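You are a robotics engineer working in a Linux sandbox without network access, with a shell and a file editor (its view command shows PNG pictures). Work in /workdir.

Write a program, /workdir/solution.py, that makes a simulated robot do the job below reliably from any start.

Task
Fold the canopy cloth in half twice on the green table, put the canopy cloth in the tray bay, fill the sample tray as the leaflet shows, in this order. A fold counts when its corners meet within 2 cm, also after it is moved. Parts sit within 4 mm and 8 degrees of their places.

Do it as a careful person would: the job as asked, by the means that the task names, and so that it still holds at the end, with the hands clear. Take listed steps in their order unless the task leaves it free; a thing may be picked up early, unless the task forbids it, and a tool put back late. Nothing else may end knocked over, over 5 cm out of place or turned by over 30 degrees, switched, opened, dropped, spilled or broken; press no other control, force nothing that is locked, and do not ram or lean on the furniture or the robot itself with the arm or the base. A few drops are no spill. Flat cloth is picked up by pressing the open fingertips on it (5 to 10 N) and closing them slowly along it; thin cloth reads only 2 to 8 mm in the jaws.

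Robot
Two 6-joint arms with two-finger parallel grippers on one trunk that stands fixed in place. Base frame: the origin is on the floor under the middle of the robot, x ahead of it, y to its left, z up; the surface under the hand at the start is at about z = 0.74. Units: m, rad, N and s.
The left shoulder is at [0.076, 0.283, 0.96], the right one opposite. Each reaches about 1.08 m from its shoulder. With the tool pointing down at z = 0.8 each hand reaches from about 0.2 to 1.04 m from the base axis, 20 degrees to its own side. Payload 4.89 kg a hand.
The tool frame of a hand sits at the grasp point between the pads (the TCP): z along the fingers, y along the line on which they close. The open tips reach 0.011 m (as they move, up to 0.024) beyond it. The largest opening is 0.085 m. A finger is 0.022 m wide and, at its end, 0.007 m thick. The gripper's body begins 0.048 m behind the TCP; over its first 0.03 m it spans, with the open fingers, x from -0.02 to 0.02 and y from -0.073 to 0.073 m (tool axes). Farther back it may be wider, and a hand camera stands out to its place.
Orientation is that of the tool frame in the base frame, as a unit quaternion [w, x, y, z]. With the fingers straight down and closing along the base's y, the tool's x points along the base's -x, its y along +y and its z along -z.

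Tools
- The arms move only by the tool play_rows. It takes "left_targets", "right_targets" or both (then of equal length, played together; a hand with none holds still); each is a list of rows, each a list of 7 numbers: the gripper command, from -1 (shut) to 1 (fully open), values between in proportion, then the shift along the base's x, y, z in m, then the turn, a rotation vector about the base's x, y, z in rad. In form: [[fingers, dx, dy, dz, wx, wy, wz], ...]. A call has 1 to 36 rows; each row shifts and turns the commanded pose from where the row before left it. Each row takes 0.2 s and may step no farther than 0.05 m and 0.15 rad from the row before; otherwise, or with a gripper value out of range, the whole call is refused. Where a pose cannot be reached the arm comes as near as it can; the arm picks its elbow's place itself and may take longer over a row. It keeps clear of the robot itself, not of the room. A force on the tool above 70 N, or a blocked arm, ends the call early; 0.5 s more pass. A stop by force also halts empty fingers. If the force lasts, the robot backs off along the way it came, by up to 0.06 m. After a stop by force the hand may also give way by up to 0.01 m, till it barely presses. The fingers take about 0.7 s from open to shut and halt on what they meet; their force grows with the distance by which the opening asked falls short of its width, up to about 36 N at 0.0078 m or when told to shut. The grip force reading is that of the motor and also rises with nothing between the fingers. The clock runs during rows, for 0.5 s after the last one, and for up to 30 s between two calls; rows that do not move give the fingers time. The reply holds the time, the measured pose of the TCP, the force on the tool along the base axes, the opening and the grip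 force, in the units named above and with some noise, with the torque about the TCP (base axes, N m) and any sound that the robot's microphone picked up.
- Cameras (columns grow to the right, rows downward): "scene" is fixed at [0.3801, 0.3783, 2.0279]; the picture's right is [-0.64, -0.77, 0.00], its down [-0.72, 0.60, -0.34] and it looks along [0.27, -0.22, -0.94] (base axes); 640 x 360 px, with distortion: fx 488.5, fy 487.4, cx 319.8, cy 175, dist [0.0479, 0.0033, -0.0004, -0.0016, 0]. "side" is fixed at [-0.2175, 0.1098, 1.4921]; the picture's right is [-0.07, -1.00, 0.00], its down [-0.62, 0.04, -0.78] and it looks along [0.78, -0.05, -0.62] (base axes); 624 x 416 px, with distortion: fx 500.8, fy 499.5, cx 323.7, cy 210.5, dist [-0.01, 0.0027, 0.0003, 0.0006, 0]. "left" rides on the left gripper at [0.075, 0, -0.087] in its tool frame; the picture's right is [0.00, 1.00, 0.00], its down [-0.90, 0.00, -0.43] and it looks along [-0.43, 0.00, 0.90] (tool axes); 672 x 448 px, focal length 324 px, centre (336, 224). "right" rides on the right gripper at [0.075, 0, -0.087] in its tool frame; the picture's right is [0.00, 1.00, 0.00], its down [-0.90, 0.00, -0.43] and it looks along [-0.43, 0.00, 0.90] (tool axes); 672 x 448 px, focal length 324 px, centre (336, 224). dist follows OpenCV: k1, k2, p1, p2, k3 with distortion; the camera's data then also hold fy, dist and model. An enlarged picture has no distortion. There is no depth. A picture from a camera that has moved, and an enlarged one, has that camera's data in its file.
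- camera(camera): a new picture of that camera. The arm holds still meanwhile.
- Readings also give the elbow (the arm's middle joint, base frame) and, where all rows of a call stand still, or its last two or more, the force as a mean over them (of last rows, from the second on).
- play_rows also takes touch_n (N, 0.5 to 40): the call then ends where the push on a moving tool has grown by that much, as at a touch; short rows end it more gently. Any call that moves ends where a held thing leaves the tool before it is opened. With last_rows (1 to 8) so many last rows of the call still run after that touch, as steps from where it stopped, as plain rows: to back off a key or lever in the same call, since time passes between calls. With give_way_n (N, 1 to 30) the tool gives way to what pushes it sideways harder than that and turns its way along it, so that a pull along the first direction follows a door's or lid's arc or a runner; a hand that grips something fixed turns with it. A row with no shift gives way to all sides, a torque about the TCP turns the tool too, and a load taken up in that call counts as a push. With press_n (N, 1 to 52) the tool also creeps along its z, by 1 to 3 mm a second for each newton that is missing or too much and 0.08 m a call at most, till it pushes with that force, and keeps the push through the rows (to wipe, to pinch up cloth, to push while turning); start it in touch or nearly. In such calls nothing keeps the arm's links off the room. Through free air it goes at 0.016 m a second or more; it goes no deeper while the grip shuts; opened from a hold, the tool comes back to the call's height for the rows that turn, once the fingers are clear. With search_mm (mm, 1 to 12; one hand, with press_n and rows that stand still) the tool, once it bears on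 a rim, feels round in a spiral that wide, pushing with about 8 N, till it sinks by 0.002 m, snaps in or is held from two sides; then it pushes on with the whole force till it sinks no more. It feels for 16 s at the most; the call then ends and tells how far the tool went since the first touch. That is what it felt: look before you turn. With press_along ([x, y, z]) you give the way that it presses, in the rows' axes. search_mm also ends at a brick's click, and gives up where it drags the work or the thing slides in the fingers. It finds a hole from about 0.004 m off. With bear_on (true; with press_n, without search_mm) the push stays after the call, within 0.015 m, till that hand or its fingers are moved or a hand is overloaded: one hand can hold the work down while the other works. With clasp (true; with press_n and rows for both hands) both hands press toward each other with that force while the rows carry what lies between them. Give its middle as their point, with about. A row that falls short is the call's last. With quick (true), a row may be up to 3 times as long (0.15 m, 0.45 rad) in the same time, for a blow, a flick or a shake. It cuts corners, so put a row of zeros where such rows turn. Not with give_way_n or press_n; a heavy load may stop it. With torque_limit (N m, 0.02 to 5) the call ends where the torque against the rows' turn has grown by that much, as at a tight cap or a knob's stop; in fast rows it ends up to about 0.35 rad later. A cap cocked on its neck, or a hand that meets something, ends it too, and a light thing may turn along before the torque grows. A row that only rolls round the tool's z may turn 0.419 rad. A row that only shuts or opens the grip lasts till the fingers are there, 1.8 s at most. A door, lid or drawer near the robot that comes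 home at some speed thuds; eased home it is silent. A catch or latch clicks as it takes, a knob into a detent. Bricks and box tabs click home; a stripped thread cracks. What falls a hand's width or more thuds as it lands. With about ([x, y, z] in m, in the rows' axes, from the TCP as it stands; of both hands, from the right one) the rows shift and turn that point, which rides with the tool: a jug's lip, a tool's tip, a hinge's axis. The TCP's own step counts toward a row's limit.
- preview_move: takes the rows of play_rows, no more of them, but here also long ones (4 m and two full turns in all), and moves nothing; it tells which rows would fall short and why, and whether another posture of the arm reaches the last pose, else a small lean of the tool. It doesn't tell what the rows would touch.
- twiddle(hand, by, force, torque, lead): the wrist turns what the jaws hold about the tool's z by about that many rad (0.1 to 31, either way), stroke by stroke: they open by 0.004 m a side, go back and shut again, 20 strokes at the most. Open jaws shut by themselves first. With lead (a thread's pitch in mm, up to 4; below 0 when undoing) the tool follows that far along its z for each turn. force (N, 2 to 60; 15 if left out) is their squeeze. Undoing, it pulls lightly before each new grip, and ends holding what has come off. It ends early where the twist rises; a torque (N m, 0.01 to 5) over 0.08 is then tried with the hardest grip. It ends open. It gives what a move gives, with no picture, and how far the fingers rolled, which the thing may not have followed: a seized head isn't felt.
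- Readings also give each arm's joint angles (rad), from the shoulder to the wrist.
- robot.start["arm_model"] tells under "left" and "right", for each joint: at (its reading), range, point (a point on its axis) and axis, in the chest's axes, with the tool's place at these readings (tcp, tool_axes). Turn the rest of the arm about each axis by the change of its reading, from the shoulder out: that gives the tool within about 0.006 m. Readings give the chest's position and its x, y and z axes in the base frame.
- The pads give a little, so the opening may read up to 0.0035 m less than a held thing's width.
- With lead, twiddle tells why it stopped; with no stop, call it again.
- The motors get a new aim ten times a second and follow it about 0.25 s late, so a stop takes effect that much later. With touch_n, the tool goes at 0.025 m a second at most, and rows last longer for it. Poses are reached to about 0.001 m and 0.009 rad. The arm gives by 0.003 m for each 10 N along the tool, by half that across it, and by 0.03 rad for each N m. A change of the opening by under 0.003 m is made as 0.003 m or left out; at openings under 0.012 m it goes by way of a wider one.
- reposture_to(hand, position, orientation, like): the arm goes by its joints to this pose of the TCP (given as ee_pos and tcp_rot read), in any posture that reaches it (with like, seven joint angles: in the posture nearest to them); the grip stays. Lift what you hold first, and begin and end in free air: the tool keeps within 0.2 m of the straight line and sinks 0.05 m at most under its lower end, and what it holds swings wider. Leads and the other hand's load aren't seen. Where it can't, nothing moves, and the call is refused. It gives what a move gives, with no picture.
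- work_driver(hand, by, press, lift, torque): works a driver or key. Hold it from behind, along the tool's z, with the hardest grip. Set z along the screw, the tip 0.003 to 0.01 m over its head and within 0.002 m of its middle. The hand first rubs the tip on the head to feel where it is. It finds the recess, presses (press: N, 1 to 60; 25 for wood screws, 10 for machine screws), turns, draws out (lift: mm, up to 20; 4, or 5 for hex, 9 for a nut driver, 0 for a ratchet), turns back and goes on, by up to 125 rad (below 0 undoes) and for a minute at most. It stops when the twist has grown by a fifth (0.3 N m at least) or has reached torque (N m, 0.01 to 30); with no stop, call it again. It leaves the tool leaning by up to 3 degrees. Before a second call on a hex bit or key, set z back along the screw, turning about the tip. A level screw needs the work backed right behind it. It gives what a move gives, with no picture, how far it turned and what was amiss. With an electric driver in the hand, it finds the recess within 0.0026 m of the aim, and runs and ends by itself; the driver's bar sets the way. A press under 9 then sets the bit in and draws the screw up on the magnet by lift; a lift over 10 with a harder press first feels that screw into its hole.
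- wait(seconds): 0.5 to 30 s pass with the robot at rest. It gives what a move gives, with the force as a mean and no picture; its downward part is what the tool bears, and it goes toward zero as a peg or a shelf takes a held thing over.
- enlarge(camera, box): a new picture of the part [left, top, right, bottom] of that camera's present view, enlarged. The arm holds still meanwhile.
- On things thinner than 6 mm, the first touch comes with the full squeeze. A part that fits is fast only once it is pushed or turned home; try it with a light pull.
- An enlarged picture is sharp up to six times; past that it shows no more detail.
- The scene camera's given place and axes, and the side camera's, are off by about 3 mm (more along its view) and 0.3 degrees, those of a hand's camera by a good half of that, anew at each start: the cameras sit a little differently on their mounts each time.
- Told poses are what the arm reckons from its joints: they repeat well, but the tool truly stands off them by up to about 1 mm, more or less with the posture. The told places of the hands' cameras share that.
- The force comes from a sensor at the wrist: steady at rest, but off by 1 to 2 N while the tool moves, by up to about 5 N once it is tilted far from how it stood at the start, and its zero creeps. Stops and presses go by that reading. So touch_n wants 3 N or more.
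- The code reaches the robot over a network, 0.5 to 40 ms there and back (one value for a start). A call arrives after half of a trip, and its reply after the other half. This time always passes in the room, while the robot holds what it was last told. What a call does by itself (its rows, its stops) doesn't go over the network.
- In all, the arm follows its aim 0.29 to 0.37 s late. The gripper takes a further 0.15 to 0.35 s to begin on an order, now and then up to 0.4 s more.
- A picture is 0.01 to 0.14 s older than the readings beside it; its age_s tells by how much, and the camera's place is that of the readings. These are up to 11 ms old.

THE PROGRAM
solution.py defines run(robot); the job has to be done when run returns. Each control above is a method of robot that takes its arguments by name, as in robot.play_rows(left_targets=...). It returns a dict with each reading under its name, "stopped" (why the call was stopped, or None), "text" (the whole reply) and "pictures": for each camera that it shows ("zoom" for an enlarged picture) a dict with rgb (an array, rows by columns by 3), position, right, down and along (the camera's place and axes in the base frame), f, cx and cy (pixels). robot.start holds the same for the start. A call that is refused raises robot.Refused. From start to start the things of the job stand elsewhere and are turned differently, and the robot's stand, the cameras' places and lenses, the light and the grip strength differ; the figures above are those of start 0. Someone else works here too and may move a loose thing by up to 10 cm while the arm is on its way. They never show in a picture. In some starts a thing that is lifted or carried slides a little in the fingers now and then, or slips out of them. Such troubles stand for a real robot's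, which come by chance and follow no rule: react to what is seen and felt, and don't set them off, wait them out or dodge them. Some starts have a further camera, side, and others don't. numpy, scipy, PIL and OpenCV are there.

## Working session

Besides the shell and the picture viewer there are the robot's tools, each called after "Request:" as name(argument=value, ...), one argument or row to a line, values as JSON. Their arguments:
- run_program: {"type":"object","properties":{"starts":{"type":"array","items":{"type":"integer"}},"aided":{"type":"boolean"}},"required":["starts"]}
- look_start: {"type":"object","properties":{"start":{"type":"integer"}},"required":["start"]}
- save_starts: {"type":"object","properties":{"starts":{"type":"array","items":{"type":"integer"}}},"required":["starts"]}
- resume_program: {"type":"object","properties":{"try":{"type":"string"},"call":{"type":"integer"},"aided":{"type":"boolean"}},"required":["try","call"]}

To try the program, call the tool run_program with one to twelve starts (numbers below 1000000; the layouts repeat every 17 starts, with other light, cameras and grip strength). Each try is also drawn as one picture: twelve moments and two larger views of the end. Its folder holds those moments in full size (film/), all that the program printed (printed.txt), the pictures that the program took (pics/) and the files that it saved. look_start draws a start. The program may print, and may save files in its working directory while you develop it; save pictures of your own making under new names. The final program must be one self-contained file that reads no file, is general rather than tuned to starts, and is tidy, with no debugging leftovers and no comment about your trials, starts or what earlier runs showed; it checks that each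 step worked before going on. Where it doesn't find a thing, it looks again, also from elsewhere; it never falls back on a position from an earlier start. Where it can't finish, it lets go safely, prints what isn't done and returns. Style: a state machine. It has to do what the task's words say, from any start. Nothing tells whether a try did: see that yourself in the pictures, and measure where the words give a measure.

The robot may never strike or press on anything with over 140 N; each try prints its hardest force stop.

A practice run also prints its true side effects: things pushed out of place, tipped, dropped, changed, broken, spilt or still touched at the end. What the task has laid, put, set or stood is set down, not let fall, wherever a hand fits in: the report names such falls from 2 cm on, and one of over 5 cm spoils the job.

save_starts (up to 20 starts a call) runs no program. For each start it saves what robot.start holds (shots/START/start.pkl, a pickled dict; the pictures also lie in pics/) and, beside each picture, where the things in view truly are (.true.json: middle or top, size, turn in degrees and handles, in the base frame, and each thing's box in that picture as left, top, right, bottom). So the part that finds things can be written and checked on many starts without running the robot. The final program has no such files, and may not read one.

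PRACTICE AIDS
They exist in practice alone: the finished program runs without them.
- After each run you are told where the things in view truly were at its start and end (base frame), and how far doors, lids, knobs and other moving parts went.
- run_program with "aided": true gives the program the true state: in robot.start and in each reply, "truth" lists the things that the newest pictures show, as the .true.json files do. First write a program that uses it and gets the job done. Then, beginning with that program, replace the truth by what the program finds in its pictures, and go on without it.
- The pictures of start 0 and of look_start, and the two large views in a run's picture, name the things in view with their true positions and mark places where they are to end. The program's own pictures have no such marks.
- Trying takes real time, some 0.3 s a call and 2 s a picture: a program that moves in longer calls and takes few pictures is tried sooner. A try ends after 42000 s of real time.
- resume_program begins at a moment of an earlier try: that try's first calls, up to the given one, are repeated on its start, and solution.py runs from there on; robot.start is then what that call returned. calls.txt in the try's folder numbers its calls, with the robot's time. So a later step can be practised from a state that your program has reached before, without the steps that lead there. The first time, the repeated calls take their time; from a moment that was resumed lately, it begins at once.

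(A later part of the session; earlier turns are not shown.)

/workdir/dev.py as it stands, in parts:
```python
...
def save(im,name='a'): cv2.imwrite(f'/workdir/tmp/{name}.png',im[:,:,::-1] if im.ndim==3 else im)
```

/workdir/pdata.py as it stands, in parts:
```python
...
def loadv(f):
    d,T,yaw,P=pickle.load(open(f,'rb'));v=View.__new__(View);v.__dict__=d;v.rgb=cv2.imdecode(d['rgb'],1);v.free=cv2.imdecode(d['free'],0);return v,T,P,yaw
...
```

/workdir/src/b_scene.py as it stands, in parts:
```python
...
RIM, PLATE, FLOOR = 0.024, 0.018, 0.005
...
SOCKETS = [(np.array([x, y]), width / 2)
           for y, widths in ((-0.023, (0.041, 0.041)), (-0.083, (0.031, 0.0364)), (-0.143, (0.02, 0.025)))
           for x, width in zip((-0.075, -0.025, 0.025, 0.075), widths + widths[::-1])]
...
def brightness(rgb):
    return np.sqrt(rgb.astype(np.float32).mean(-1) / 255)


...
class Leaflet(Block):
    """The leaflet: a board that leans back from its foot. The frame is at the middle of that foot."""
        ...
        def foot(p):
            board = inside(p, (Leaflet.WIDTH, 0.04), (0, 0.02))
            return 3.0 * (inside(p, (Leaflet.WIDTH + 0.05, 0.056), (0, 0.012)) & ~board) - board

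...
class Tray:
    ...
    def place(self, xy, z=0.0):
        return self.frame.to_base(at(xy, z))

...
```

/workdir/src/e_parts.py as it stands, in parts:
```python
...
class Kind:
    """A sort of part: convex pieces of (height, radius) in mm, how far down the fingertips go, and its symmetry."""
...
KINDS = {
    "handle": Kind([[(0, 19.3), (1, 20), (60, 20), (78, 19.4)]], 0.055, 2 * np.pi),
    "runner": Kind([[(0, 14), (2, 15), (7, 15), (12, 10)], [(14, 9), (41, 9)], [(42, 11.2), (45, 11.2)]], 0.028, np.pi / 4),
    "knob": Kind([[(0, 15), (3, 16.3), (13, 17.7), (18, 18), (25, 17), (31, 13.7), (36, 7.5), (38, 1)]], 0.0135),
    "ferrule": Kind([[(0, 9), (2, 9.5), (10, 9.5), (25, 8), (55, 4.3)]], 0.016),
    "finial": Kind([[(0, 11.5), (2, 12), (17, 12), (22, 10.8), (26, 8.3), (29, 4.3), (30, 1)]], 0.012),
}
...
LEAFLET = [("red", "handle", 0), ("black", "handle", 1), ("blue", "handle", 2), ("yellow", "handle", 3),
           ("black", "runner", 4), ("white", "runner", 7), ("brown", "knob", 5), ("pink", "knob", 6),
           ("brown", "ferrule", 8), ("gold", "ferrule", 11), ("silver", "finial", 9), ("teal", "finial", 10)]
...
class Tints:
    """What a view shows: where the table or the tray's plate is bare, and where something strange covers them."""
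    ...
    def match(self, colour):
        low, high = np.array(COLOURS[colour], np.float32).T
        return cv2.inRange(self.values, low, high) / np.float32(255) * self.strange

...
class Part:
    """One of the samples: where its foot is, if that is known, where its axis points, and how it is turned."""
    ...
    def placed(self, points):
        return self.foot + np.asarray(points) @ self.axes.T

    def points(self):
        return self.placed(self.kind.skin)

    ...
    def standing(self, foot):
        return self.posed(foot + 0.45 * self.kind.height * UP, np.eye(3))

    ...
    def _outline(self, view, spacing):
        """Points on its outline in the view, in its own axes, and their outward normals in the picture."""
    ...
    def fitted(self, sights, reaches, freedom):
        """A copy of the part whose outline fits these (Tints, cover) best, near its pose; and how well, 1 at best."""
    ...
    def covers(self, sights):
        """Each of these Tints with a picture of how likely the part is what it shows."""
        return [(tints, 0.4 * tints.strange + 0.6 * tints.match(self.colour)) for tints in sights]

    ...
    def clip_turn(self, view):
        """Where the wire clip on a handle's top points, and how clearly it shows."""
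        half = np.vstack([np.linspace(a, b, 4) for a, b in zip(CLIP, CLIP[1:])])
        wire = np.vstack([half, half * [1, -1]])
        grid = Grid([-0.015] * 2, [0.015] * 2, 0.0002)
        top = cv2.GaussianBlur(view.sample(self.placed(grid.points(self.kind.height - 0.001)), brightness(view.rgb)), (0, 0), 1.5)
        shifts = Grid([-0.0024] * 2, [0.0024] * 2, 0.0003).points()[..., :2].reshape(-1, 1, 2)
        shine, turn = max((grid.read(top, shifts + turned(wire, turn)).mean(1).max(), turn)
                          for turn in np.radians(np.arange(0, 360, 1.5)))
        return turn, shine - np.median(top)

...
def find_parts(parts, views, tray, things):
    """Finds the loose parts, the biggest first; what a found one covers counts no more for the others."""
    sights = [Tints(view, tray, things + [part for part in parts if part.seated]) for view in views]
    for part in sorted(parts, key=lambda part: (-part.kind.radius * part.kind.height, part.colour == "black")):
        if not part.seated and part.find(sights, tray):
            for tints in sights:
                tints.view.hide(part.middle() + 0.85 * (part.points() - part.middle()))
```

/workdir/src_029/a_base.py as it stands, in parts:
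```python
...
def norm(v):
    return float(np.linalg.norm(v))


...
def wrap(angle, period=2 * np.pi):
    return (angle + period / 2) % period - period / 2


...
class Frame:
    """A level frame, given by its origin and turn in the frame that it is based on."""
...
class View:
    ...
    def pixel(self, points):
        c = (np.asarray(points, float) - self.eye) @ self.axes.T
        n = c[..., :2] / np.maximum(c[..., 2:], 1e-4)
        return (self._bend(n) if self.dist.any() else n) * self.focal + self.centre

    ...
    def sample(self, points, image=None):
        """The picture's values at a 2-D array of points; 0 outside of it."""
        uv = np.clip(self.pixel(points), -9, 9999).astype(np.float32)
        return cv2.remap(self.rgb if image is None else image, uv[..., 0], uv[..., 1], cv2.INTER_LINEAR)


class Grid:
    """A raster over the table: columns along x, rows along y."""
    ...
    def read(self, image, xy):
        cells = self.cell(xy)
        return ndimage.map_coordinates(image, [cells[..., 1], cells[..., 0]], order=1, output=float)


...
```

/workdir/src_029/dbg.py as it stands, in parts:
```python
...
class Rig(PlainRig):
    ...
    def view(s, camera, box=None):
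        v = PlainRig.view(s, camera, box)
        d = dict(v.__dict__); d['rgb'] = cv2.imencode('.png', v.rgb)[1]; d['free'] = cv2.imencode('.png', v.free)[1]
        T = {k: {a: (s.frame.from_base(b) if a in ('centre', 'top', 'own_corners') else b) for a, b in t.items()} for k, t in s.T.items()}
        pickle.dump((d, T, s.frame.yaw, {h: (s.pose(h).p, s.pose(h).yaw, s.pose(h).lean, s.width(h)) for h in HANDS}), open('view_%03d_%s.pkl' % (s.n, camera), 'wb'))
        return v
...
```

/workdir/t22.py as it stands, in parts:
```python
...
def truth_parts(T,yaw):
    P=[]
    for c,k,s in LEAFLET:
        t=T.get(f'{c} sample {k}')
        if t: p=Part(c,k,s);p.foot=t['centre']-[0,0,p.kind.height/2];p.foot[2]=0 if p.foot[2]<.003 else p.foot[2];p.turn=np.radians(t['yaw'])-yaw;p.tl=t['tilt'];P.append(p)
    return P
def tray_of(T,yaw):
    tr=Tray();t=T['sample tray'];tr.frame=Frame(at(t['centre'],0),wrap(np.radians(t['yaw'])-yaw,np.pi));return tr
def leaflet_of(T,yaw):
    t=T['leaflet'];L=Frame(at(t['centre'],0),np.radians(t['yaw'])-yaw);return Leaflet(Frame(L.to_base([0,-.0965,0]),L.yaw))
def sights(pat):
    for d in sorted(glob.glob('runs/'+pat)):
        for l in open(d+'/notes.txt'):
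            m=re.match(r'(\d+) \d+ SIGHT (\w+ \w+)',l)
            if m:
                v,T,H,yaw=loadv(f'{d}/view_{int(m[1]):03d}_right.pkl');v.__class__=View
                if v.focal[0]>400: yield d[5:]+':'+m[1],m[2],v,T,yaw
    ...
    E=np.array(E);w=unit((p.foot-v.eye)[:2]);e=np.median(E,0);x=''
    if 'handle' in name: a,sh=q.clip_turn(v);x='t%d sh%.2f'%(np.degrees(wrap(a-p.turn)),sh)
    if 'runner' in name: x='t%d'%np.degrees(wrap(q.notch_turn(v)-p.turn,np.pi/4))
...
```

```bash
cd /workdir; cat src/c_sheet.py; cat pdata.py; cat dev.py; cat fake.py
```

```text
# ---------------------------------------------------------------- seeing the cloth

SIDE = 0.28
STRIPE_INSETS = (0.022, 0.033)
STRIPE_WIDTH = 0.012
STRIPE_PITCH = 0.056


def strip_end(view, frame):
    """The frame moved onto the far right corner of the cloth, if the picture shows that near it."""
    edges = Edges.joined([Edges.line((0.0, -0.07), (0.0, -0.01), 0.003, 20), Edges.line((-0.01, 0.0), (-0.12, 0.0), 0.003, 30)])
    found, count = align(frame, view, [(edges, 1 - greenness(view.rgb), 0.3)], (0.025, 0.008), 0.003)
    return found if count >= 32 else frame


class Tip:
    """A point of the cloth's outline, its two edges, and how like one of its own corners it looks."""

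    def __init__(self, xy, edges, likeness):
        self.xy, self.edges, self.likeness = xy, edges, likeness
        self.inward = unit(edges[0] + edges[1])
        self.angle = float(np.arccos(np.clip(edges[0] @ edges[1], -1, 1)))


class Sheet:
    """The cloth as one picture shows it, mapped onto the table."""

    def __init__(self, view, centre, reach, tray, height=0.003):
        self.grid = Grid(np.asarray(centre[:2]) - reach, np.asarray(centre[:2]) + reach, 0.001)
        points = self.grid.points(height)
        self.rgb = view.sample(points)
        self.seen = ndimage.binary_erosion(view.shows(points)) & inside(points, TABLE + [0.0, 0.2])
        self.on_green = (points[..., 1] > FRONT + 0.003) & (tray.block().beside(points) > 0.008)
        red, green, blue = log_colours(self.rgb, 1.0).transpose(2, 0, 1)
        self.stripes = green - blue + 1.5 * (green - red)
        self.mask = self._cut_out(blue - green, blue - red)
        self.area = self.mask.sum() * self.grid.step ** 2
        self.found = self.area > 0.006
        if self.found:
            rows, columns = np.nonzero(self.mask)
            self.middle = self.grid.place([columns.mean(), rows.mean()])
            self.whole = not (ndimage.binary_dilation(self.mask, iterations=3) & ~self.seen).any()
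            self.outline = self._trace()
            self.depth = cv2.distanceTransform(self.mask.astype(np.uint8), cv2.DIST_L2, 5) * self.grid.step

    def _cut_out(self, blueness, depth):
        if not self.seen.any():
            return self.seen
        table = self.seen & (blueness < np.percentile(blueness[self.seen], 10) + 0.08)
        blueness, depth = blueness - np.median(blueness[table]), depth - np.median(depth[table])
        sure = self.seen & (blueness > 0.55) & (depth > 0.5)
        likely = (sure | self.seen & self.on_green & (blueness > 0.4) & (depth > 0.22)).astype(np.uint8)
        labels, count = ndimage.label(cv2.morphologyEx(likely, cv2.MORPH_OPEN, np.ones((3, 3), np.uint8)))
        votes = np.bincount(labels[sure], minlength=count + 1)
        votes[0] = 0
        if votes.max() < 200:
            return np.zeros_like(sure)
        return ndimage.binary_fill_holes(labels == votes.argmax())

    def _trace(self):
        """The outline, counter-clockwise, a point to each millimetre."""
        contours, _ = cv2.findContours(self.mask.astype(np.uint8), cv2.RETR_EXTERNAL, cv2.CHAIN_APPROX_NONE)
        line = max(contours, key=len)
        line = line[::1 if cv2.contourArea(line, oriented=True) > 0 else -1, 0].astype(float)
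        line = ndimage.gaussian_filter1d(line, 1.0, axis=0, mode="wrap")
        along = np.concatenate([[0], np.cumsum(np.linalg.norm(np.diff(line, axis=0), axis=1))])
        marks = np.arange(0, along[-1], 1.0)
        return self.grid.place(np.stack([np.interp(marks, along, line[:, k]) for k in (0, 1)], -1))

    def covers(self, xy):
        return self.grid.read(self.mask.astype(np.float32), xy)

    def unmoved(self, view):
        """Whether another picture still shows the table around the outline, and not within it."""
        green = greenness(view.rgb)
        inward = (np.roll(self.outline, -5, 0) - np.roll(self.outline, 5, 0)) @ [[0, 100], [-100, 0]]
        within, around = (np.column_stack([self.outline + shift * inward, np.full(len(inward), 0.004)])[None]
                          for shift in (0.008, -0.008))
        colours = log_colours(view.sample(around))
        wrong = (view.sample(within, green) > 0.6) | (colours[..., 2] - colours[..., 0] > 0.7)
        seen = view.shows(within) & view.shows(around)
        return (wrong & seen).sum() <= 0.12 * seen.sum()

    def corners(self):
        """Where four straight lines along its sides meet, counter-clockwise from the near left."""
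        box = cv2.boxPoints(cv2.minAreaRect(self.outline.astype(np.float32))).astype(float)
        box = np.array(sorted(box, key=lambda corner: heading(corner - box.mean(0))))
        for _ in range(2):
            lines = []
            for a, b in zip(box, np.roll(box, -1, 0)):
                along, off = turned(self.outline - a, -heading(b - a)).T
                near = (np.abs(along / norm(b - a) - 0.5) < 0.42) & (off < 0.045)
                if near.sum() < 20:
                    return box
                lines.append(cv2.fitLine(self.outline[near].astype(np.float32), cv2.DIST_L1, 0, 1e-4, 1e-3).ravel())
            normals = np.array([left_of(line[:2]) for line in lines])
            offsets = np.array([normal @ line[2:] for normal, line in zip(normals, lines)])
            box = np.array([np.linalg.lstsq(normals[[k - 1, k]], offsets[[k - 1, k]], rcond=None)[0] for k in range(4)])
        return box

    def sides(self):
        """The lengths of its near, right, far and left sides."""
        corners = self.corners()
        return np.linalg.norm(np.roll(corners, -1, 0) - corners, axis=1)

    def flaws(self):
        """How far each corner falls short of that of the cloth laid flat."""
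        short = np.maximum(SIDE - self.sides(), 0)
        missing = np.linalg.norm(self.outline - self.corners()[:, None], axis=-1).min(1)
        return missing + 0.6 * np.maximum(short, np.roll(short, 1))

    def stripe_offset(self, xy, way, band=0.01):
        """How far from xy, along way, the nearest stripe crosses."""
        steps = np.linspace(-STRIPE_PITCH, STRIPE_PITCH, 113)
        patch = xy + steps[:, None, None] * way + np.linspace(-band, band, 21)[None, :, None] * left_of(way)
        profile = self.grid.read(self.stripes, patch).mean(1) * np.hanning(len(steps))
        return float(np.angle(profile @ np.exp(2j * np.pi * steps / STRIPE_PITCH))) * STRIPE_PITCH / (2 * np.pi)

    def carried_to(self, other, turn):
        """The map of places on this sheet to those on the other, which is it after a slide and about this turn."""
        rows, columns = np.nonzero(self.mask[::6, ::6])
        spots = self.grid.place(6 * np.column_stack([columns, rows])) - self.middle
        turn = max(turn + np.radians(np.arange(-45, 46, 5)),
                   key=lambda t: other.covers(other.middle + turned(spots, t)).mean() - 0.03 * abs(t - turn))
        return lambda xy: other.middle + turned(xy - self.middle, turn)

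    def _angles(self, span):
        back, on = (np.roll(self.outline, k, 0) - self.outline for k in (span, -span))
        return np.arctan2(on[:, 0] * back[:, 1] - on[:, 1] * back[:, 0], (on * back).sum(1)) % (2 * np.pi)

    def tips(self):
        line = self.outline
        angle = np.minimum(self._angles(18), self._angles(45) + 0.1)
        sharpest = (angle == ndimage.minimum_filter1d(angle, 31, mode="wrap")) & (angle < 2.35)
        clear = ndimage.binary_erosion(self.seen, iterations=6).astype(np.float32)
        tips = []
        for k in np.nonzero(sharpest & (self.grid.read(clear, line) > 0.5))[0]:
            edges = [unit(line[(k + sense * 30) % len(line)] - line[(k + sense * 4) % len(line)]) for sense in (1, -1)]
            xy = line[k] - 0.001 * unit(edges[0] + edges[1])
            tips.append(Tip(xy, edges, self._corner_likeness(xy, edges)))
        return tips

    def _corner_likeness(self, xy, edges):
        """At its own corners, the cloth's first stripes cross at set distances from both edges."""
        steps = np.arange(0.004, 0.047, 0.002)
        patch = xy + steps[:, None, None] * edges[0] + steps[None, :, None] * edges[1]
        inside = self.covers(patch) > 0.5
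        if inside.mean() < 0.7:
            return 0.0
        seen = self.grid.read(self.stripes, patch)[inside]
        seen = unit(seen - seen.mean())
        insets = np.arange(0.014, 0.04, 0.0015)
        trust = np.exp(-0.5 * (np.abs(insets[:, None] + 0.001 - STRIPE_INSETS).min(1) / 0.007) ** 2)
        bands = np.clip((STRIPE_WIDTH / 2 - np.abs(steps - insets[:, None])) / 0.005 + 0.5, 0, 1)
        drawn = np.maximum(bands[:, None, :, None], bands[None, :, None, :])[:, :, inside]
        drawn = drawn - drawn.mean(-1, keepdims=True)
        match = drawn @ seen / (np.linalg.norm(drawn, axis=-1) + 1e-9)
        square = np.exp(-0.5 * (np.arcsin(np.clip(edges[0] @ edges[1], -1, 1)) / 0.45) ** 2)
        return float(max((match * trust * trust[:, None]).max(), 0) * square)
# labelled views of the parts: yields (tag, view, {name: (xy, yaw)})
from dev import *
g=load_src('a_base.py','b_scene.py');globals().update({k:v for k,v in g.items() if k[0]!='_'})
def loadv(f):
    d,T,yaw,P=pickle.load(open(f,'rb'));v=View.__new__(View);v.__dict__=d;v.rgb=cv2.imdecode(d['rgb'],1);v.free=cv2.imdecode(d['free'],0);return v,T,P,yaw
def isp(k): return 'sample' in k and 'tray' not in k
def views(pat='02[12]_start*',last=22):
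    for f in sorted(glob.glob(f'/workdir/runs/{pat}/view_*.pkl')):
        if int(f.split('view_')[1][:3])>last: continue
        v,T,P,yaw=loadv(f)
        yield f[14:-4],v,{k.replace(' sample',''):(t['centre'][:2],np.radians(t['yaw'])-yaw) for k,t in T.items() if isp(k)}
import json,glob,pickle,sys,os,cv2,numpy as np
from mont import mont
np.set_printoptions(precision=3,suppress=True,linewidth=200)
def load_src(*names):
    g={}
    for n in names: exec(compile(open('/workdir/src/'+n).read(),n,'exec'),g)
    return g
def pic(png):
    d=json.load(open(png[:-4]+'.json'));d['rgb']=cv2.imread(png)[:,:,::-1].copy();return d
def start_truth(s):
    T={}
    for f in glob.glob(f'/workdir/shots/{s%17}/pics/*.true.json'):
        for t in json.load(open(f))['things']: T[t['name']]=t
    return T
def table(s):
    t=start_truth(s)['green table'];return t['top'],np.radians(t['yaw'])
def save(im,name='a'): cv2.imwrite(f'/workdir/tmp/{name}.png',im[:,:,::-1] if im.ndim==3 else im)
# kinematic stand-in for the robot: catches crashes before a real try
from dev import *
from scipy.spatial.transform import Rotation as R
class Refused(Exception): pass
class Fake:
    Refused=Refused
    def __init__(s,n,render):
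        s.start=pickle.load(open(f'/workdir/shots/{n}/start.pkl','rb'));s.start['truth']=list(start_truth(n).values());s.st={k:v for k,v in s.start.items() if k not in('pictures','truth','arm_model')};s.render=render;s.st['text']=''
    def out(s,**k): return dict(s.st,stopped=None,**k)
    def play_rows(s,left_targets=None,right_targets=None,**k):
        for h,rows in (('left',left_targets),('right',right_targets)):
            if rows is None: continue
            assert 1<=len(rows)<=36
            p=np.array(s.st[h+'_ee_pos']);w,x,y,z=s.st[h+'_tcp_rot'];r=R.from_quat([x,y,z,w])
            for row in rows:
                assert k.get('quick') or np.linalg.norm(row[1:4])<=0.05 and np.linalg.norm(row[4:])<=0.15,row
                f=0.4 if 'touch_n' in k else 1
                p=p+f*np.array(row[1:4]);r=R.from_rotvec(row[4:])*r;s.st[h+'_width']=max((row[0]+1)/2*0.085,0.002)
            x,y,z,w=r.as_quat();s.st[h+'_tcp_rot']=[w,x,y,z];s.st[h+'_ee_pos']=list(p)
        s.st['time']+=0.2*len(left_targets or right_targets)+0.5
        return s.out()
    def wait(s,seconds): return s.out()
    def shot(s,h,box=None):
        p=np.array(s.st[h+'_ee_pos']);w,x,y,z=s.st[h+'_tcp_rot'];r=R.from_quat([x,y,z,w])
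        d=dict(position=p+r.apply([.075,0,-.087]),right=r.apply([0,1,0]),down=r.apply([-.902,0,-.431]),along=r.apply([-.431,0,.902]),f=324.,cx=336.,cy=224.)
        if box is not None:
            k=672/(box[2]-box[0]);d.update(f=324*k,cx=(336-box[0])*k,cy=(224-box[1])*k)
        d['rgb']=np.zeros((448,672,3),np.uint8);d['rgb']=s.render(d);return d
    def camera(s,camera):
        return s.out(pictures={camera:s.shot(camera) if camera in('left','right') else s.start['pictures'][camera]})
    def enlarge(s,camera,box): return s.out(pictures={'zoom':s.shot(camera,box) if camera in('left','right') else s.start['pictures'][camera]})
if __name__=='__main__':
    g={};exec(compile(open('/workdir/solution.py').read(),'solution.py','exec'),g)
    import kite
    L=list(kite.items('007*'));os.chdir('/workdir/tmp')
    for n,i in zip(map(int,sys.argv[1:]),(1,4,9,14,0,3)):
        F=g['Frame'](*table(n));src=L[i][1]
        if os.environ.get('PIC'): f='/workdir/'+os.environ['PIC'];src=g['View'](pic(f),g['Frame'](*table(int(f.split('start')[1].split('/')[0]))))
        def render(d):
            v=g['View'](d,F);u=np.stack(np.meshgrid(np.arange(672),np.arange(448)),-1);P=v.ground(u)
            im=src.sample(P);im[im.sum(2)==0]=(110,140,105);return im
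        print('start',n);g['run'](Fake(n,render))
```

```bash
cd /workdir; python3 - <<'E'
import re
s=open('t22.py').read()
s=s.replace("    t=T['leaflet'];L=","    if 'leaflet' not in T: return Leaflet(Frame([.12,.12,0],0))\n    t=T['leaflet'];L=")
open('t22.py','w').write(s)
E
time python3 t22.py '029*'
```

```text
red handle 1.7,2.2~0.1 s0.61 t-1 sh0.17 029_start0:30 | 1.7,1.1~0.0 s0.59 t0 sh0.30 | 1.9,-0.2~0.3 s0.57 t0 sh0.14 | 0.2,-1.1~0.1 s0.54 t0 sh0.29 | -0.9,0.9~0.1 s0.65 t0 sh0.09 | -1.6,0.5~0.0 s0.65 t0 sh0.11 | -1.6,0.8~0.0 s0.66 t0 sh0.10 | -1.3,1.0~0.1 s0.67 t0 sh0.06 | -1.5,0.7~0.0 s0.66 t-62 sh0.03 | -0.8,1.2~0.1 s0.67 t-62 sh0.04 | -0.9,1.4~0.0 s0.68 t-62 sh0.03 | -1.5,1.4~0.0 s0.66 t-60 sh0.03 | 2.7,-0.3~0.0 s0.57 t0 sh0.29 029_start6:30
black handle 0.4,0.4~0.0 s0.54 t0 sh0.29 | -0.1,2.1~0.1 s0.55 t0 sh0.29 | -0.8,1.0~0.0 s0.48 t0 sh0.30 | -0.1,1.9~0.1 s0.55 t0 sh0.29 | -1.0,1.2~0.3 s0.46 t0 sh0.30 | -0.7,2.0~0.1 s0.48 t0 sh0.33 | 0.9,-0.8~0.0 s0.45 t0 sh0.33 | 1.8,-0.8~0.1 s0.45 t0 sh0.26 | 0.9,-1.8~0.1 s0.62 t-2 sh0.30 | 1.3,-0.9~0.1 s0.73 t-2 sh0.30 | 0.5,-0.9~0.1 s0.49 t0 sh0.20 | 0.2,-2.2~0.1 s0.47 t-1 sh0.31 | 1.4,-1.9~0.1 s0.53 t0 sh0.31 | 0.1,-2.0~0.1 s0.40 t0 sh0.33
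blue handle 1.2,-0.5~0.1 s0.58 t0 sh0.31 | -0.8,-1.3~0.0 s0.58 t0 sh0.23 | -0.9,-1.2~0.4 s0.58 t-1 sh0.20 | -1.1,1.0~0.1 s0.56 t0 sh0.25 | -0.6,0.3~0.1 s0.57 t0 sh0.29 | -0.6,-1.0~0.1 s0.53 t0 sh0.31 | 1.5,-2.5~0.1 s0.61 t0 sh0.23 029_start4:83 | 2.3,-1.6~0.1 s0.60 t1 sh0.31 029_start4:86 | -0.2,-1.8~0.0 s0.69 t0 sh0.35 | -0.7,-1.1~0.2 s0.76 t0 sh0.34 | -1.1,-1.2~0.1 s0.59 t1 sh0.21
yellow handle -0.5,0.9~0.0 s0.67 t0 sh0.22 | -0.8,-0.2~0.1 s0.75 t0 sh0.33 | LYING -8.3,-4.5~11.2 s0.11 t111 sh0.02 029_start10:147 | -0.8,0.7~0.0 s0.60 t0 sh0.15 | -0.1,1.4~0.0 s0.62 t0 sh0.23 | 0.9,-0.2~0.0 s0.64 t0 sh0.27 | -0.8,-0.7~0.1 s0.62 t0 sh0.15
black runner 0.6,-1.2~0.0 s0.54 t3 | 0.8,-0.6~0.0 s0.58 t0 | 1.4,-0.3~0.0 s0.60 t-2 | 1.5,0.1~0.1 s0.59 t-4 | 1.4,0.4~0.0 s0.58 t2 | 1.5,0.4~0.1 s0.62 t1 | 0.7,0.2~0.0 s0.55 t-4
white runner 0.4,-1.4~0.1 s0.61 t0 | 0.6,-0.9~0.1 s0.59 t0 | 1.0,-0.3~0.1 s0.63 t0 | 1.7,0.3~0.1 s0.60 t-1 | 0.7,0.4~0.0 s0.58 t-2
brown knob 1.8,-1.2~0.1 s0.47  | 1.8,-0.3~0.1 s0.50  | 2.1,0.6~0.0 s0.48  | 1.2,0.2~0.0 s0.47 
pink knob 2.2,0.3~0.1 s0.46  | 2.1,-0.7~0.0 s0.50  | 1.6,0.7~0.0 s0.50  | 0.7,0.7~0.1 s0.49  | 1.3,0.8~0.0 s0.51  | LYING -0.5,-0.3~0.1 s0.27 
brown ferrule 1.0,-0.6~0.1 s0.35  | 2.9,-0.8~0.2 s0.39  029_start3:160 | 5.3,-0.7~4.8 s0.46  029_start4:203 | LYING 2.2,-3.2~12.3 s0.12  029_start4:229 | LYING 1.2,-1.2~5.4 s0.13  029_start4:244 | LYING 6.2,-9.0~10.4 s0.14  029_start4:259 | LYING 2.2,-2.3~4.2 s0.10  029_start4:274 | LYING 1.5,-2.0~7.8 s0.12  029_start4:289 | LYING 1.3,-1.8~11.8 s0.12  029_start4:304 | 2.4,0.4~2.2 s0.37  029_start6:229
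gold ferrule 3.3,-0.9~0.1 s0.38  029_start3:175 | 0.1,-0.5~0.4 s0.31 
silver finial 0.4,0.3~0.0 s0.36  | 0.1,-0.1~0.0 s0.37  | 0.1,-0.3~0.0 s0.28  | 1.2,0.4~0.0 s0.24  | 1.1,0.1~0.0 s0.24  | 1.1,-0.0~0.0 s0.21 
teal finial 0.3,-0.3~0.0 s0.51  | -0.1,0.7~0.0 s0.70  | 0.5,1.0~0.0 s0.49 
real	0m31.894s
user	0m21.391s
sys	0m1.397s
```

```bash
cd /workdir; cat > t23.py <<'E'
from t22 import *
def draw(v,p,col=(255,0,255)):
    im=v.rgb.copy();pts,_=p._outline(v,6)
    for u in v.pixel(p.placed(pts)): cv2.circle(im,tuple(np.round(u).astype(int)),1,col,-1)
    return im
if __name__=='__main__':
  ims=[]
  for tag,name,v,T,yaw in sights('029*'):
    if not any(k in name for k in sys.argv[1].split(',')): continue
    P=truth_parts(T,yaw);p=[q for q in P if q.name==name][0];tr=tray_of(T,yaw)
    if p.tl>10: continue
    c=p.covers([Tints(v,tr,[q for q in P if q is not p]+[leaflet_of(T,yaw)])])
    q,s=p.standing(p.foot).fitted(c,(.012,.005,.002),Part.SLIDING)
    im=draw(v,q)[:,112:560].copy();x=''
    if 'handle' in name: a,sh=q.clip_turn(v);x='t%d sh%.2f'%(np.degrees(wrap(a-p.turn)),sh)
    cv2.putText(im,'%s %.2f %s %s'%(tag[4:],s,((q.foot-p.foot)[:2]*1000).round(1),x),(3,20),0,.55,(255,255,0),2);ims.append(im)
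  n=5;ims+=[ims[0]*0]*(-len(ims)%n)
  save(cv2.resize(np.vstack([np.hstack(ims[i:i+n]) for i in range(0,len(ims),n)]),None,fx=.7,fy=.7,interpolation=cv2.INTER_AREA))
E
python3 t23.py "red handle"
```

```text
(no output)
```

View /workdir/tmp/a.png

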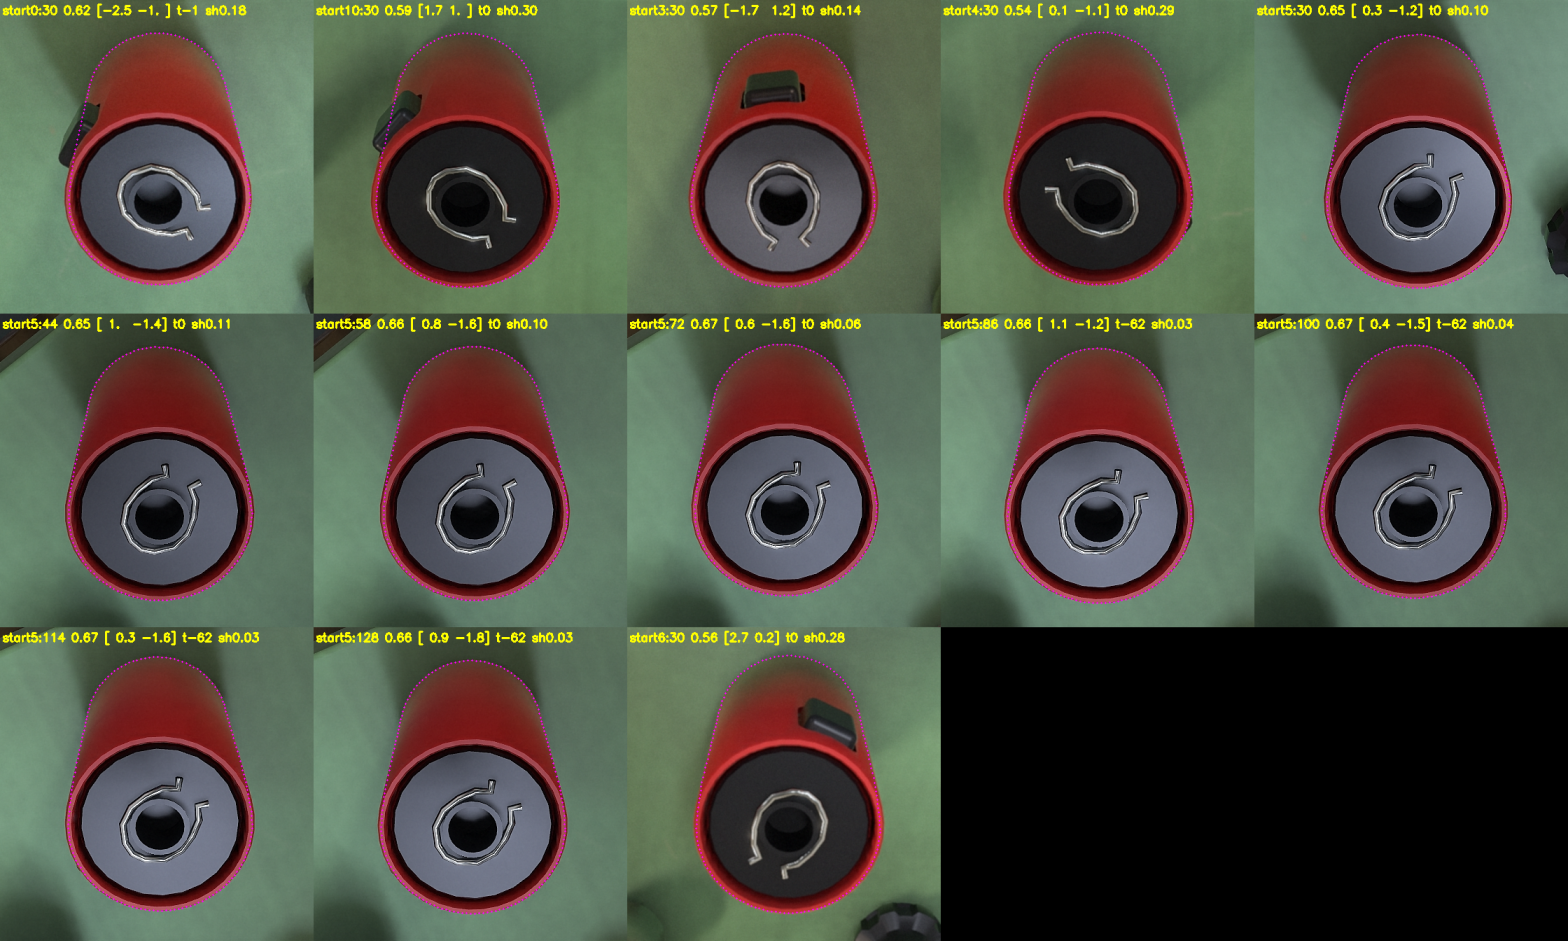

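```bash
cd /workdir; python3 - <<'E'
s=open('src/e_parts.py').read()
old=s[s.index("        top = cv2.GaussianBlur(view.sample(self.placed(grid.points(self.kind.height - 0.001))"):s.index("        shifts = Grid([-0.0024]")]
new='''        top = cv2.GaussianBlur(view.sample(self.placed(grid.points(self.kind.height - 0.001)), brightness(view.rgb)), (0, 0), 0.8)
        top = cv2.GaussianBlur(ndimage.grey_closing(top, 11) - ndimage.grey_opening(top, 11), (0, 0), 1.5)
'''
s=s.replace(old,new)
open('src/e_parts.py','w').write(s)
E
python3 t22.py '029*' | head -4 | sed 's/[-0-9.]*,[-0-9.]*~[0-9.]* //g'; python3 t23.py "ferrule,silver,knob"
```

```text
red handle s0.61 t0 sh0.20 029_start0:30 | s0.59 t0 sh0.29 | s0.57 t0 sh0.18 | s0.54 t0 sh0.27 | s0.65 t0 sh0.22 | s0.65 t0 sh0.24 | s0.66 t0 sh0.24 | s0.67 t0 sh0.25 | s0.66 t0 sh0.26 | s0.67 t0 sh0.25 | s0.68 t0 sh0.26 | s0.66 t0 sh0.26 | s0.57 t0 sh0.28 029_start6:30
black handle s0.54 t0 sh0.28 | s0.55 t0 sh0.30 | s0.48 t0 sh0.32 | s0.55 t0 sh0.31 | s0.46 t0 sh0.31 | s0.48 t0 sh0.34 | s0.45 t0 sh0.30 | s0.45 t0 sh0.25 | s0.62 t0 sh0.31 | s0.73 t0 sh0.31 | s0.49 t0 sh0.22 | s0.47 t-1 sh0.30 | s0.53 t0 sh0.29 | s0.40 t0 sh0.32
blue handle s0.58 t0 sh0.32 | s0.58 t0 sh0.25 | s0.58 t0 sh0.23 | s0.56 t1 sh0.28 | s0.57 t0 sh0.28 | s0.53 t0 sh0.29 | s0.61 t1 sh0.24 029_start4:83 | s0.60 t1 sh0.30 029_start4:86 | s0.69 t0 sh0.29 | s0.76 t0 sh0.27 | s0.59 t1 sh0.21
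yellow handle s0.67 t0 sh0.22 | s0.75 t0 sh0.35 | LYING s0.11 t-113 sh0.00 029_start10:147 | s0.60 t0 sh0.16 | s0.62 t0 sh0.21 | s0.64 t0 sh0.27 | s0.62 t0 sh0.14
```

View /workdir/tmp/a.png

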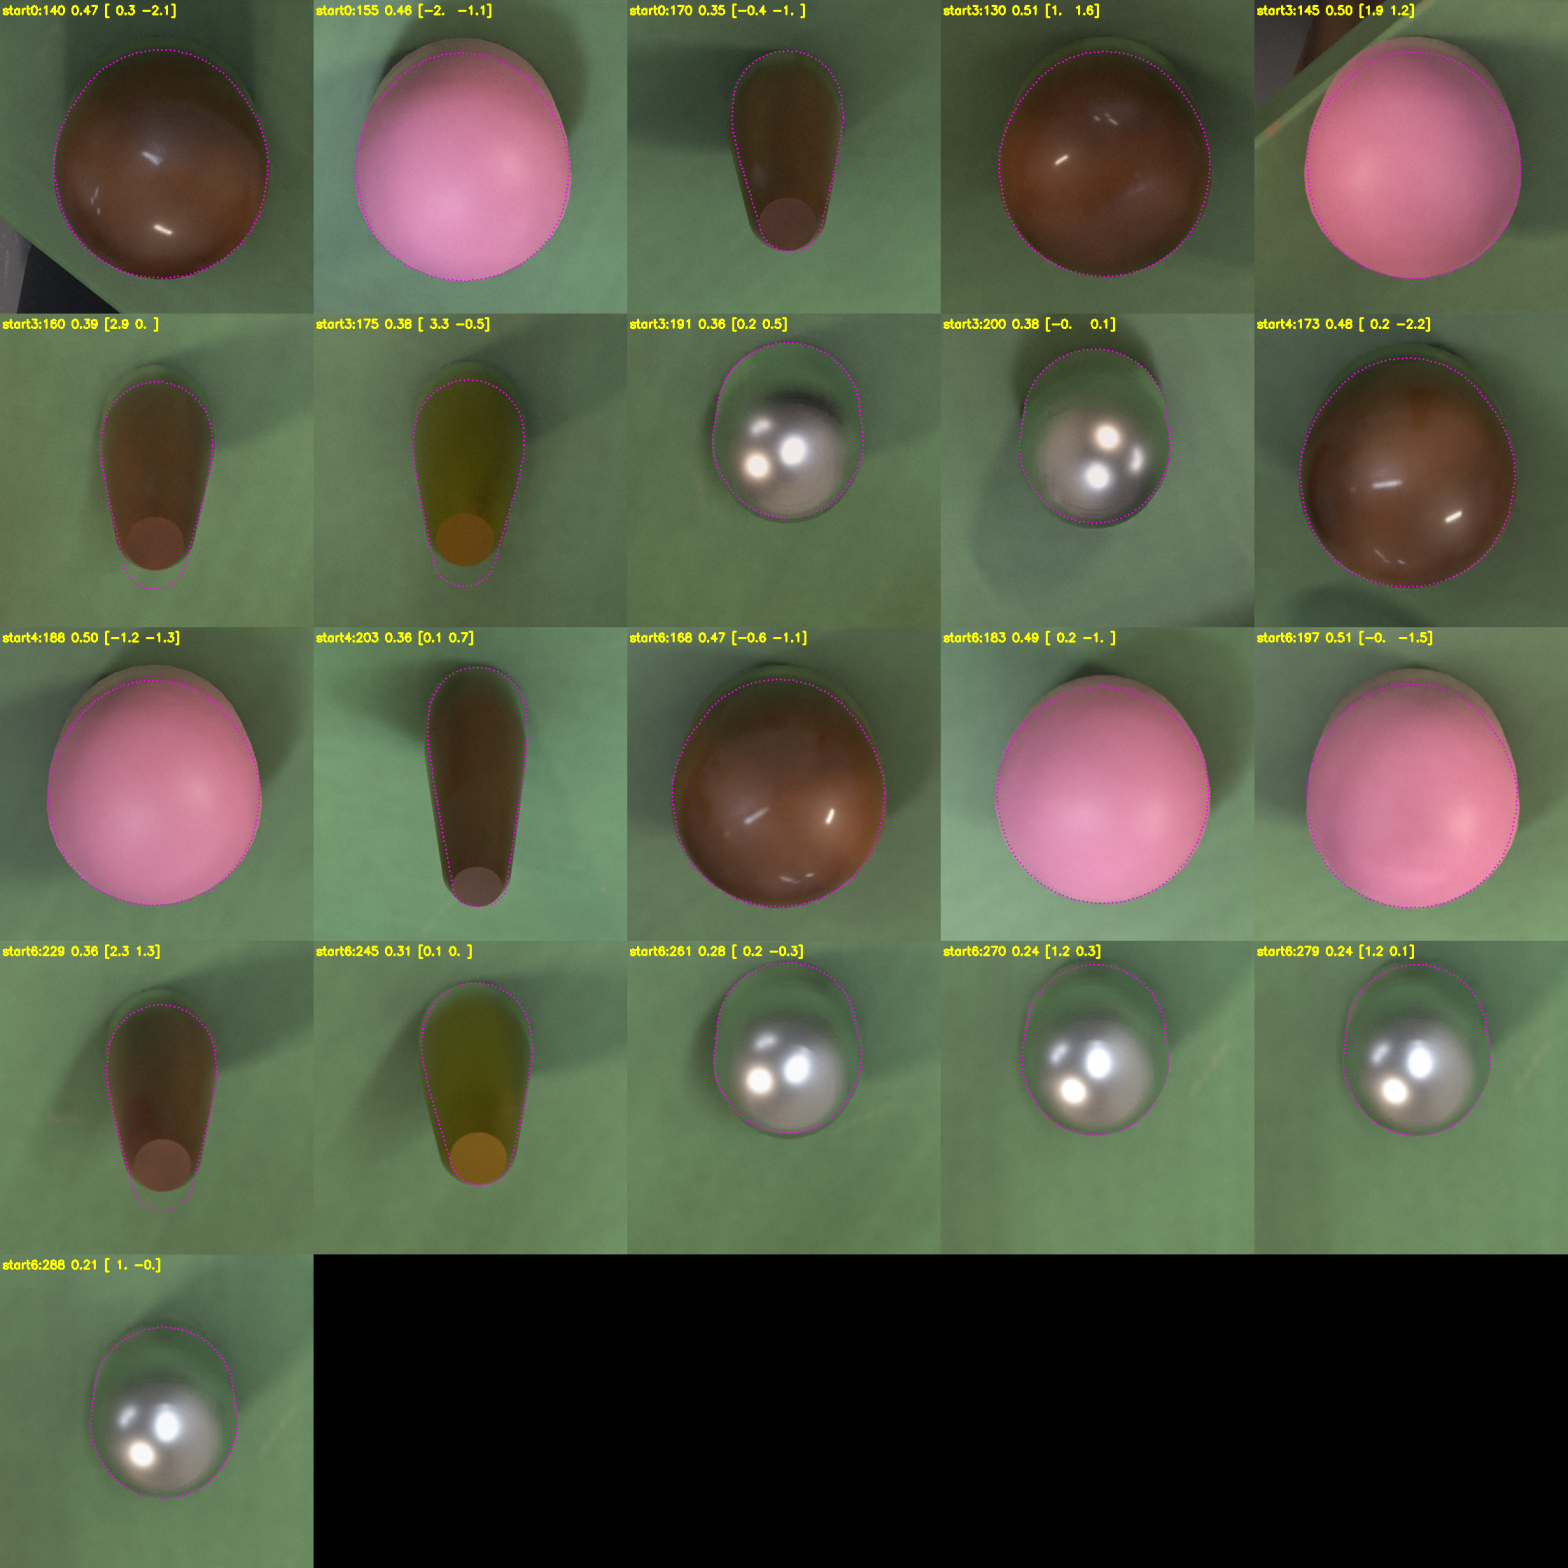

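```bash
cd /workdir; cat > t24.py <<'E'
from t22 import *
kind=sys.argv[1]
prof={'knob':[(0,17),(4,17.5),(10,18),(18,18),(25,17),(31,13.7),(36,7.5),(38,1)],'ferrule':[(0,9.5),(3,9.5),(12,9.5),(25,8.5),(40,7),(55,4.6)],
'finial':[(0,11.5),(2,12),(17,12),(22,10.8),(26,8.3),(29,4.3),(30,1)],'handle':[(0,19.3),(1,20),(60,20),(76,20),(78,19.4)]}[kind]
prof=np.array(prof,float);D=[]
for tag,name,v,T,yaw in sights('029*'):
    if kind not in name: continue
    P=truth_parts(T,yaw);p=[q for q in P if q.name==name][0];tr=tray_of(T,yaw)
    if p.tl>10: continue
    D.append([p,p.covers([Tints(v,tr,[q for q in P if q is not p]+[leaflet_of(T,yaw)])]),p.foot.copy()])
D=D[::3] if kind=='handle' else D
def sc(prof,keep=False,re=(.002,)):
    K=Kind([list(map(tuple,prof))],.016);S=[]
    for d in D:
        d[0].kind=K;q,s=d[0].fitted(d[1],re,Part.SLIDING);S.append(s)
        if keep: d[0]=q
    return np.mean(S)
best=sc(prof,True,(.004,.002));best=sc(prof)
for step in (.6,.3,.3):
    for k in range(len(prof)):
        for sg in (1,-1):
            q=prof.copy();q[k,1]+=sg*step
            if q[k,1]<.5: continue
            s=sc(q)
            if s>best+.001: best,prof=s,q;break
    sc(prof,True);best=sc(prof);print(round(best,3),prof.round(1).tolist())
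print(np.array([(d[0].foot-d[2])[:2]*1000 for d in D]).round(1).tolist())
E
(python3 t24.py knob; python3 t24.py finial) > tmp/o1 & (python3 t24.py ferrule; python3 t24.py handle) > tmp/o2; wait; cat tmp/o1 tmp/o2
```

```text
0.664 [[0.0, 17.6], [4.0, 17.5], [10.0, 18.0], [18.0, 18.0], [25.0, 17.6], [31.0, 13.7], [36.0, 7.5], [38.0, 1.0]]
0.686 [[0.0, 17.3], [4.0, 17.5], [10.0, 17.7], [18.0, 18.0], [25.0, 17.6], [31.0, 13.7], [36.0, 7.5], [38.0, 1.0]]
0.687 [[0.0, 17.3], [4.0, 17.5], [10.0, 17.7], [18.0, 18.0], [25.0, 17.6], [31.0, 13.7], [36.0, 7.5], [38.0, 1.0]]
[[-0.0, -1.6], [-1.2, -0.9], [0.7, 0.9], [1.4, 0.4], [0.4, -1.5], [-0.4, -0.9], [-0.1, -0.7], [0.6, -0.3], [0.5, -0.7]]
0.413 [[0.0, 12.1], [2.0, 12.0], [17.0, 12.0], [22.0, 10.8], [26.0, 8.3], [29.0, 4.3], [30.0, 1.0]]
0.418 [[0.0, 12.1], [2.0, 12.0], [17.0, 12.0], [22.0, 11.1], [26.0, 8.3], [29.0, 4.3], [30.0, 1.0]]
0.416 [[0.0, 12.1], [2.0, 12.0], [17.0, 12.0], [22.0, 11.1], [26.0, 8.3], [29.0, 4.3], [30.0, 1.0]]
[[0.8, 0.7], [-0.6, 0.5], [-0.1, 0.3], [0.8, -0.0], [0.8, 0.3], [0.8, 0.1], [0.7, -0.1], [0.7, 0.3], [1.0, 0.3]]
0.496 [[0.0, 8.9], [3.0, 9.5], [12.0, 9.5], [25.0, 8.5], [40.0, 7.0], [55.0, 5.2]]
0.509 [[0.0, 8.6], [3.0, 9.2], [12.0, 9.5], [25.0, 8.8], [40.0, 7.0], [55.0, 5.2]]
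0.508 [[0.0, 8.6], [3.0, 9.2], [12.0, 9.5], [25.0, 8.8], [40.0, 7.0], [55.0, 5.2]]
[[-0.0, 0.1], [-0.7, -1.1], [-0.9, -0.9], [0.8, -0.4], [-1.3, -0.1], [-0.6, -1.0]]
0.683 [[0.0, 19.9], [1.0, 20.6], [60.0, 20.0], [76.0, 20.0], [78.0, 18.8]]
0.699 [[0.0, 19.9], [1.0, 20.6], [60.0, 20.3], [76.0, 20.3], [78.0, 18.8]]
0.713 [[0.0, 19.9], [1.0, 20.3], [60.0, 20.3], [76.0, 20.3], [78.0, 18.8]]
[[-2.5, -0.6], [-0.6, -0.8], [-1.0, 0.4], [-1.5, 0.6], [-0.8, 1.2], [0.8, 2.1], [0.7, -0.7], [0.2, -1.6], [0.7, 1.9], [-0.9, 1.4], [0.8, -1.5], [0.3, -1.4], [2.8, 0.3], [2.1, 0.8], [1.5, -0.3]]
```

```bash
cd /workdir; python3 - <<'E'
s=open('src/e_parts.py').read()
s=s.replace('[[(0, 19.3), (1, 20), (60, 20), (78, 19.4)]]','[[(0, 20), (76, 20), (78, 18.8)]]')
s=s.replace('[[(0, 15), (3, 16.3), (13, 17.7), (18, 18), (25, 17), (31, 13.7), (36, 7.5), (38, 1)]]','[[(0, 17.3), (18, 18), (25, 17.4), (31, 13.7), (36, 7.5), (38, 1)]]')
s=s.replace('[[(0, 9), (2, 9.5), (10, 9.5), (25, 8), (55, 4.3)]]','[[(0, 9), (3, 9.4), (12, 9.5), (25, 8.7), (40, 7), (55, 5)]]')
s=s.replace('[[(0, 11.5), (2, 12), (17, 12), (22, 10.8), (26, 8.3), (29, 4.3), (30, 1)]]','[[(0, 12), (17, 12), (22, 11), (26, 8.3), (29, 4.3), (30, 1)]]')
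open('src/e_parts.py','w').write(s)
E
cat > t25.py <<'E'
# find_parts on saved survey views
from t22 import *
def surveys(pat):
    for d in sorted(glob.glob('runs/'+pat)):
        n0=None;seated=set()
        for l in open(d+'/notes.txt'):
            m=re.match(r'(\d+) \d+ (STATE survey|SURVEY|INSERT (\w+ \w+) True)',l)
            if not m: continue
            if m[3]: seated.add(m[3])
            elif m[2][1]=='T': n0=int(m[1])
            else:
                F=[f for f in sorted(glob.glob(d+'/view_*_right.pkl')) if n0<int(f[-13:-10])<=int(m[1])]
                V=[loadv(f) for f in F]
                for v in V: v[0].__class__=View
                yield d[5:]+':'+m[1],[v[0] for v in V],V[-1][1],V[-1][3],set(seated)
if __name__=='__main__':
  last=None
  for tag,V,T,yaw,seated in surveys(sys.argv[1]):
    if (tag.split(':')[0],seated,len(V))==last: continue
    last=(tag.split(':')[0],seated,len(V))
    TP={p.name:p for p in truth_parts(T,yaw)};tr=tray_of(T,yaw);P=[Part(*s) for s in LEAFLET]
    for p in P:
        if p.name in seated: p.seated=True;p.foot=tr.place(SOCKETS[p.socket][0],FLOOR)
    t0=time.time();find_parts(P,V,tr,[leaflet_of(T,yaw)])
    print(tag,len(V),'%.0fs'%(time.time()-t0),' '.join(p.name[:2]+p.name.split()[1][:2]+':'+('none' if p.foot is None else '%.0f'%(norm((p.foot-TP[p.name].foot)[:2])*1000))+('L' if TP[p.name].tl>10 else '') for p in P if not p.seated))
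E
python3 t25.py '029_start[034]' > tmp/o1 & python3 t25.py '029_start[156]*' > tmp/o2; wait; cat tmp/o1 tmp/o2
```

```text
029_start0:27 3 2s reha:3 blha:2 blha:509 yeha:2 blru:4 whru:4 brkn:3 pikn:2 brfe:2 gofe:1 sifi:302 tefi:1
029_start0:188 6 2s brfe:22L gofe:2 sifi:2 tefi:2
029_start3:27 3 2s reha:1 blha:1 blha:538 yeha:1 blru:2 whru:2 brkn:2 pikn:2 brfe:1 gofe:1 sifi:2 tefi:0
029_start3:197 3 1s sifi:2 tefi:0
029_start4:27 3 2s reha:2 blha:95 blha:2 yeha:0 blru:none whru:2 brkn:1 pikn:2 brfe:2 gofe:0 sifi:1 tefi:1
029_start4:51 3 4s blha:3 blha:2 yeha:0 blru:2 whru:2 brkn:1 pikn:2 brfe:2 gofe:0 sifi:1 tefi:1
029_start4:122 3 2s blru:2 whru:2 brkn:1 pikn:2 brfe:2 gofe:1 sifi:2 tefi:1
029_start4:226 6 4s brfe:18L gofe:1 sifi:2 tefi:1
029_start10:27 3 2s reha:1 blha:1 blha:2 yeha:1 blru:1 whru:2 brkn:1 pikn:1 brfe:1 gofe:2 sifi:2 tefi:2
029_start10:120 3 3s yeha:1 blru:1 whru:2 brkn:1 pikn:1 brfe:1 gofe:1 sifi:1 tefi:1
029_start5:27 3 4s reha:2 blha:1 blha:1 yeha:2 blru:1 whru:2 brkn:2 pikn:2 brfe:1 gofe:3 sifi:1 tefi:2
029_start6:27 3 5s reha:2 blha:1 blha:2 yeha:1 blru:2 whru:427 brkn:2 pikn:2 brfe:2 gofe:1 sifi:171 tefi:1
029_start6:57 3 5s blha:1 blha:2 yeha:1 blru:2 whru:427 brkn:1 pikn:2 brfe:1 gofe:2 sifi:171 tefi:1
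029_start6:210 3 1s pikn:4L brfe:1 gofe:2 sifi:1 tefi:1
029_start6:267 3 1s sifi:1 tefi:1
```

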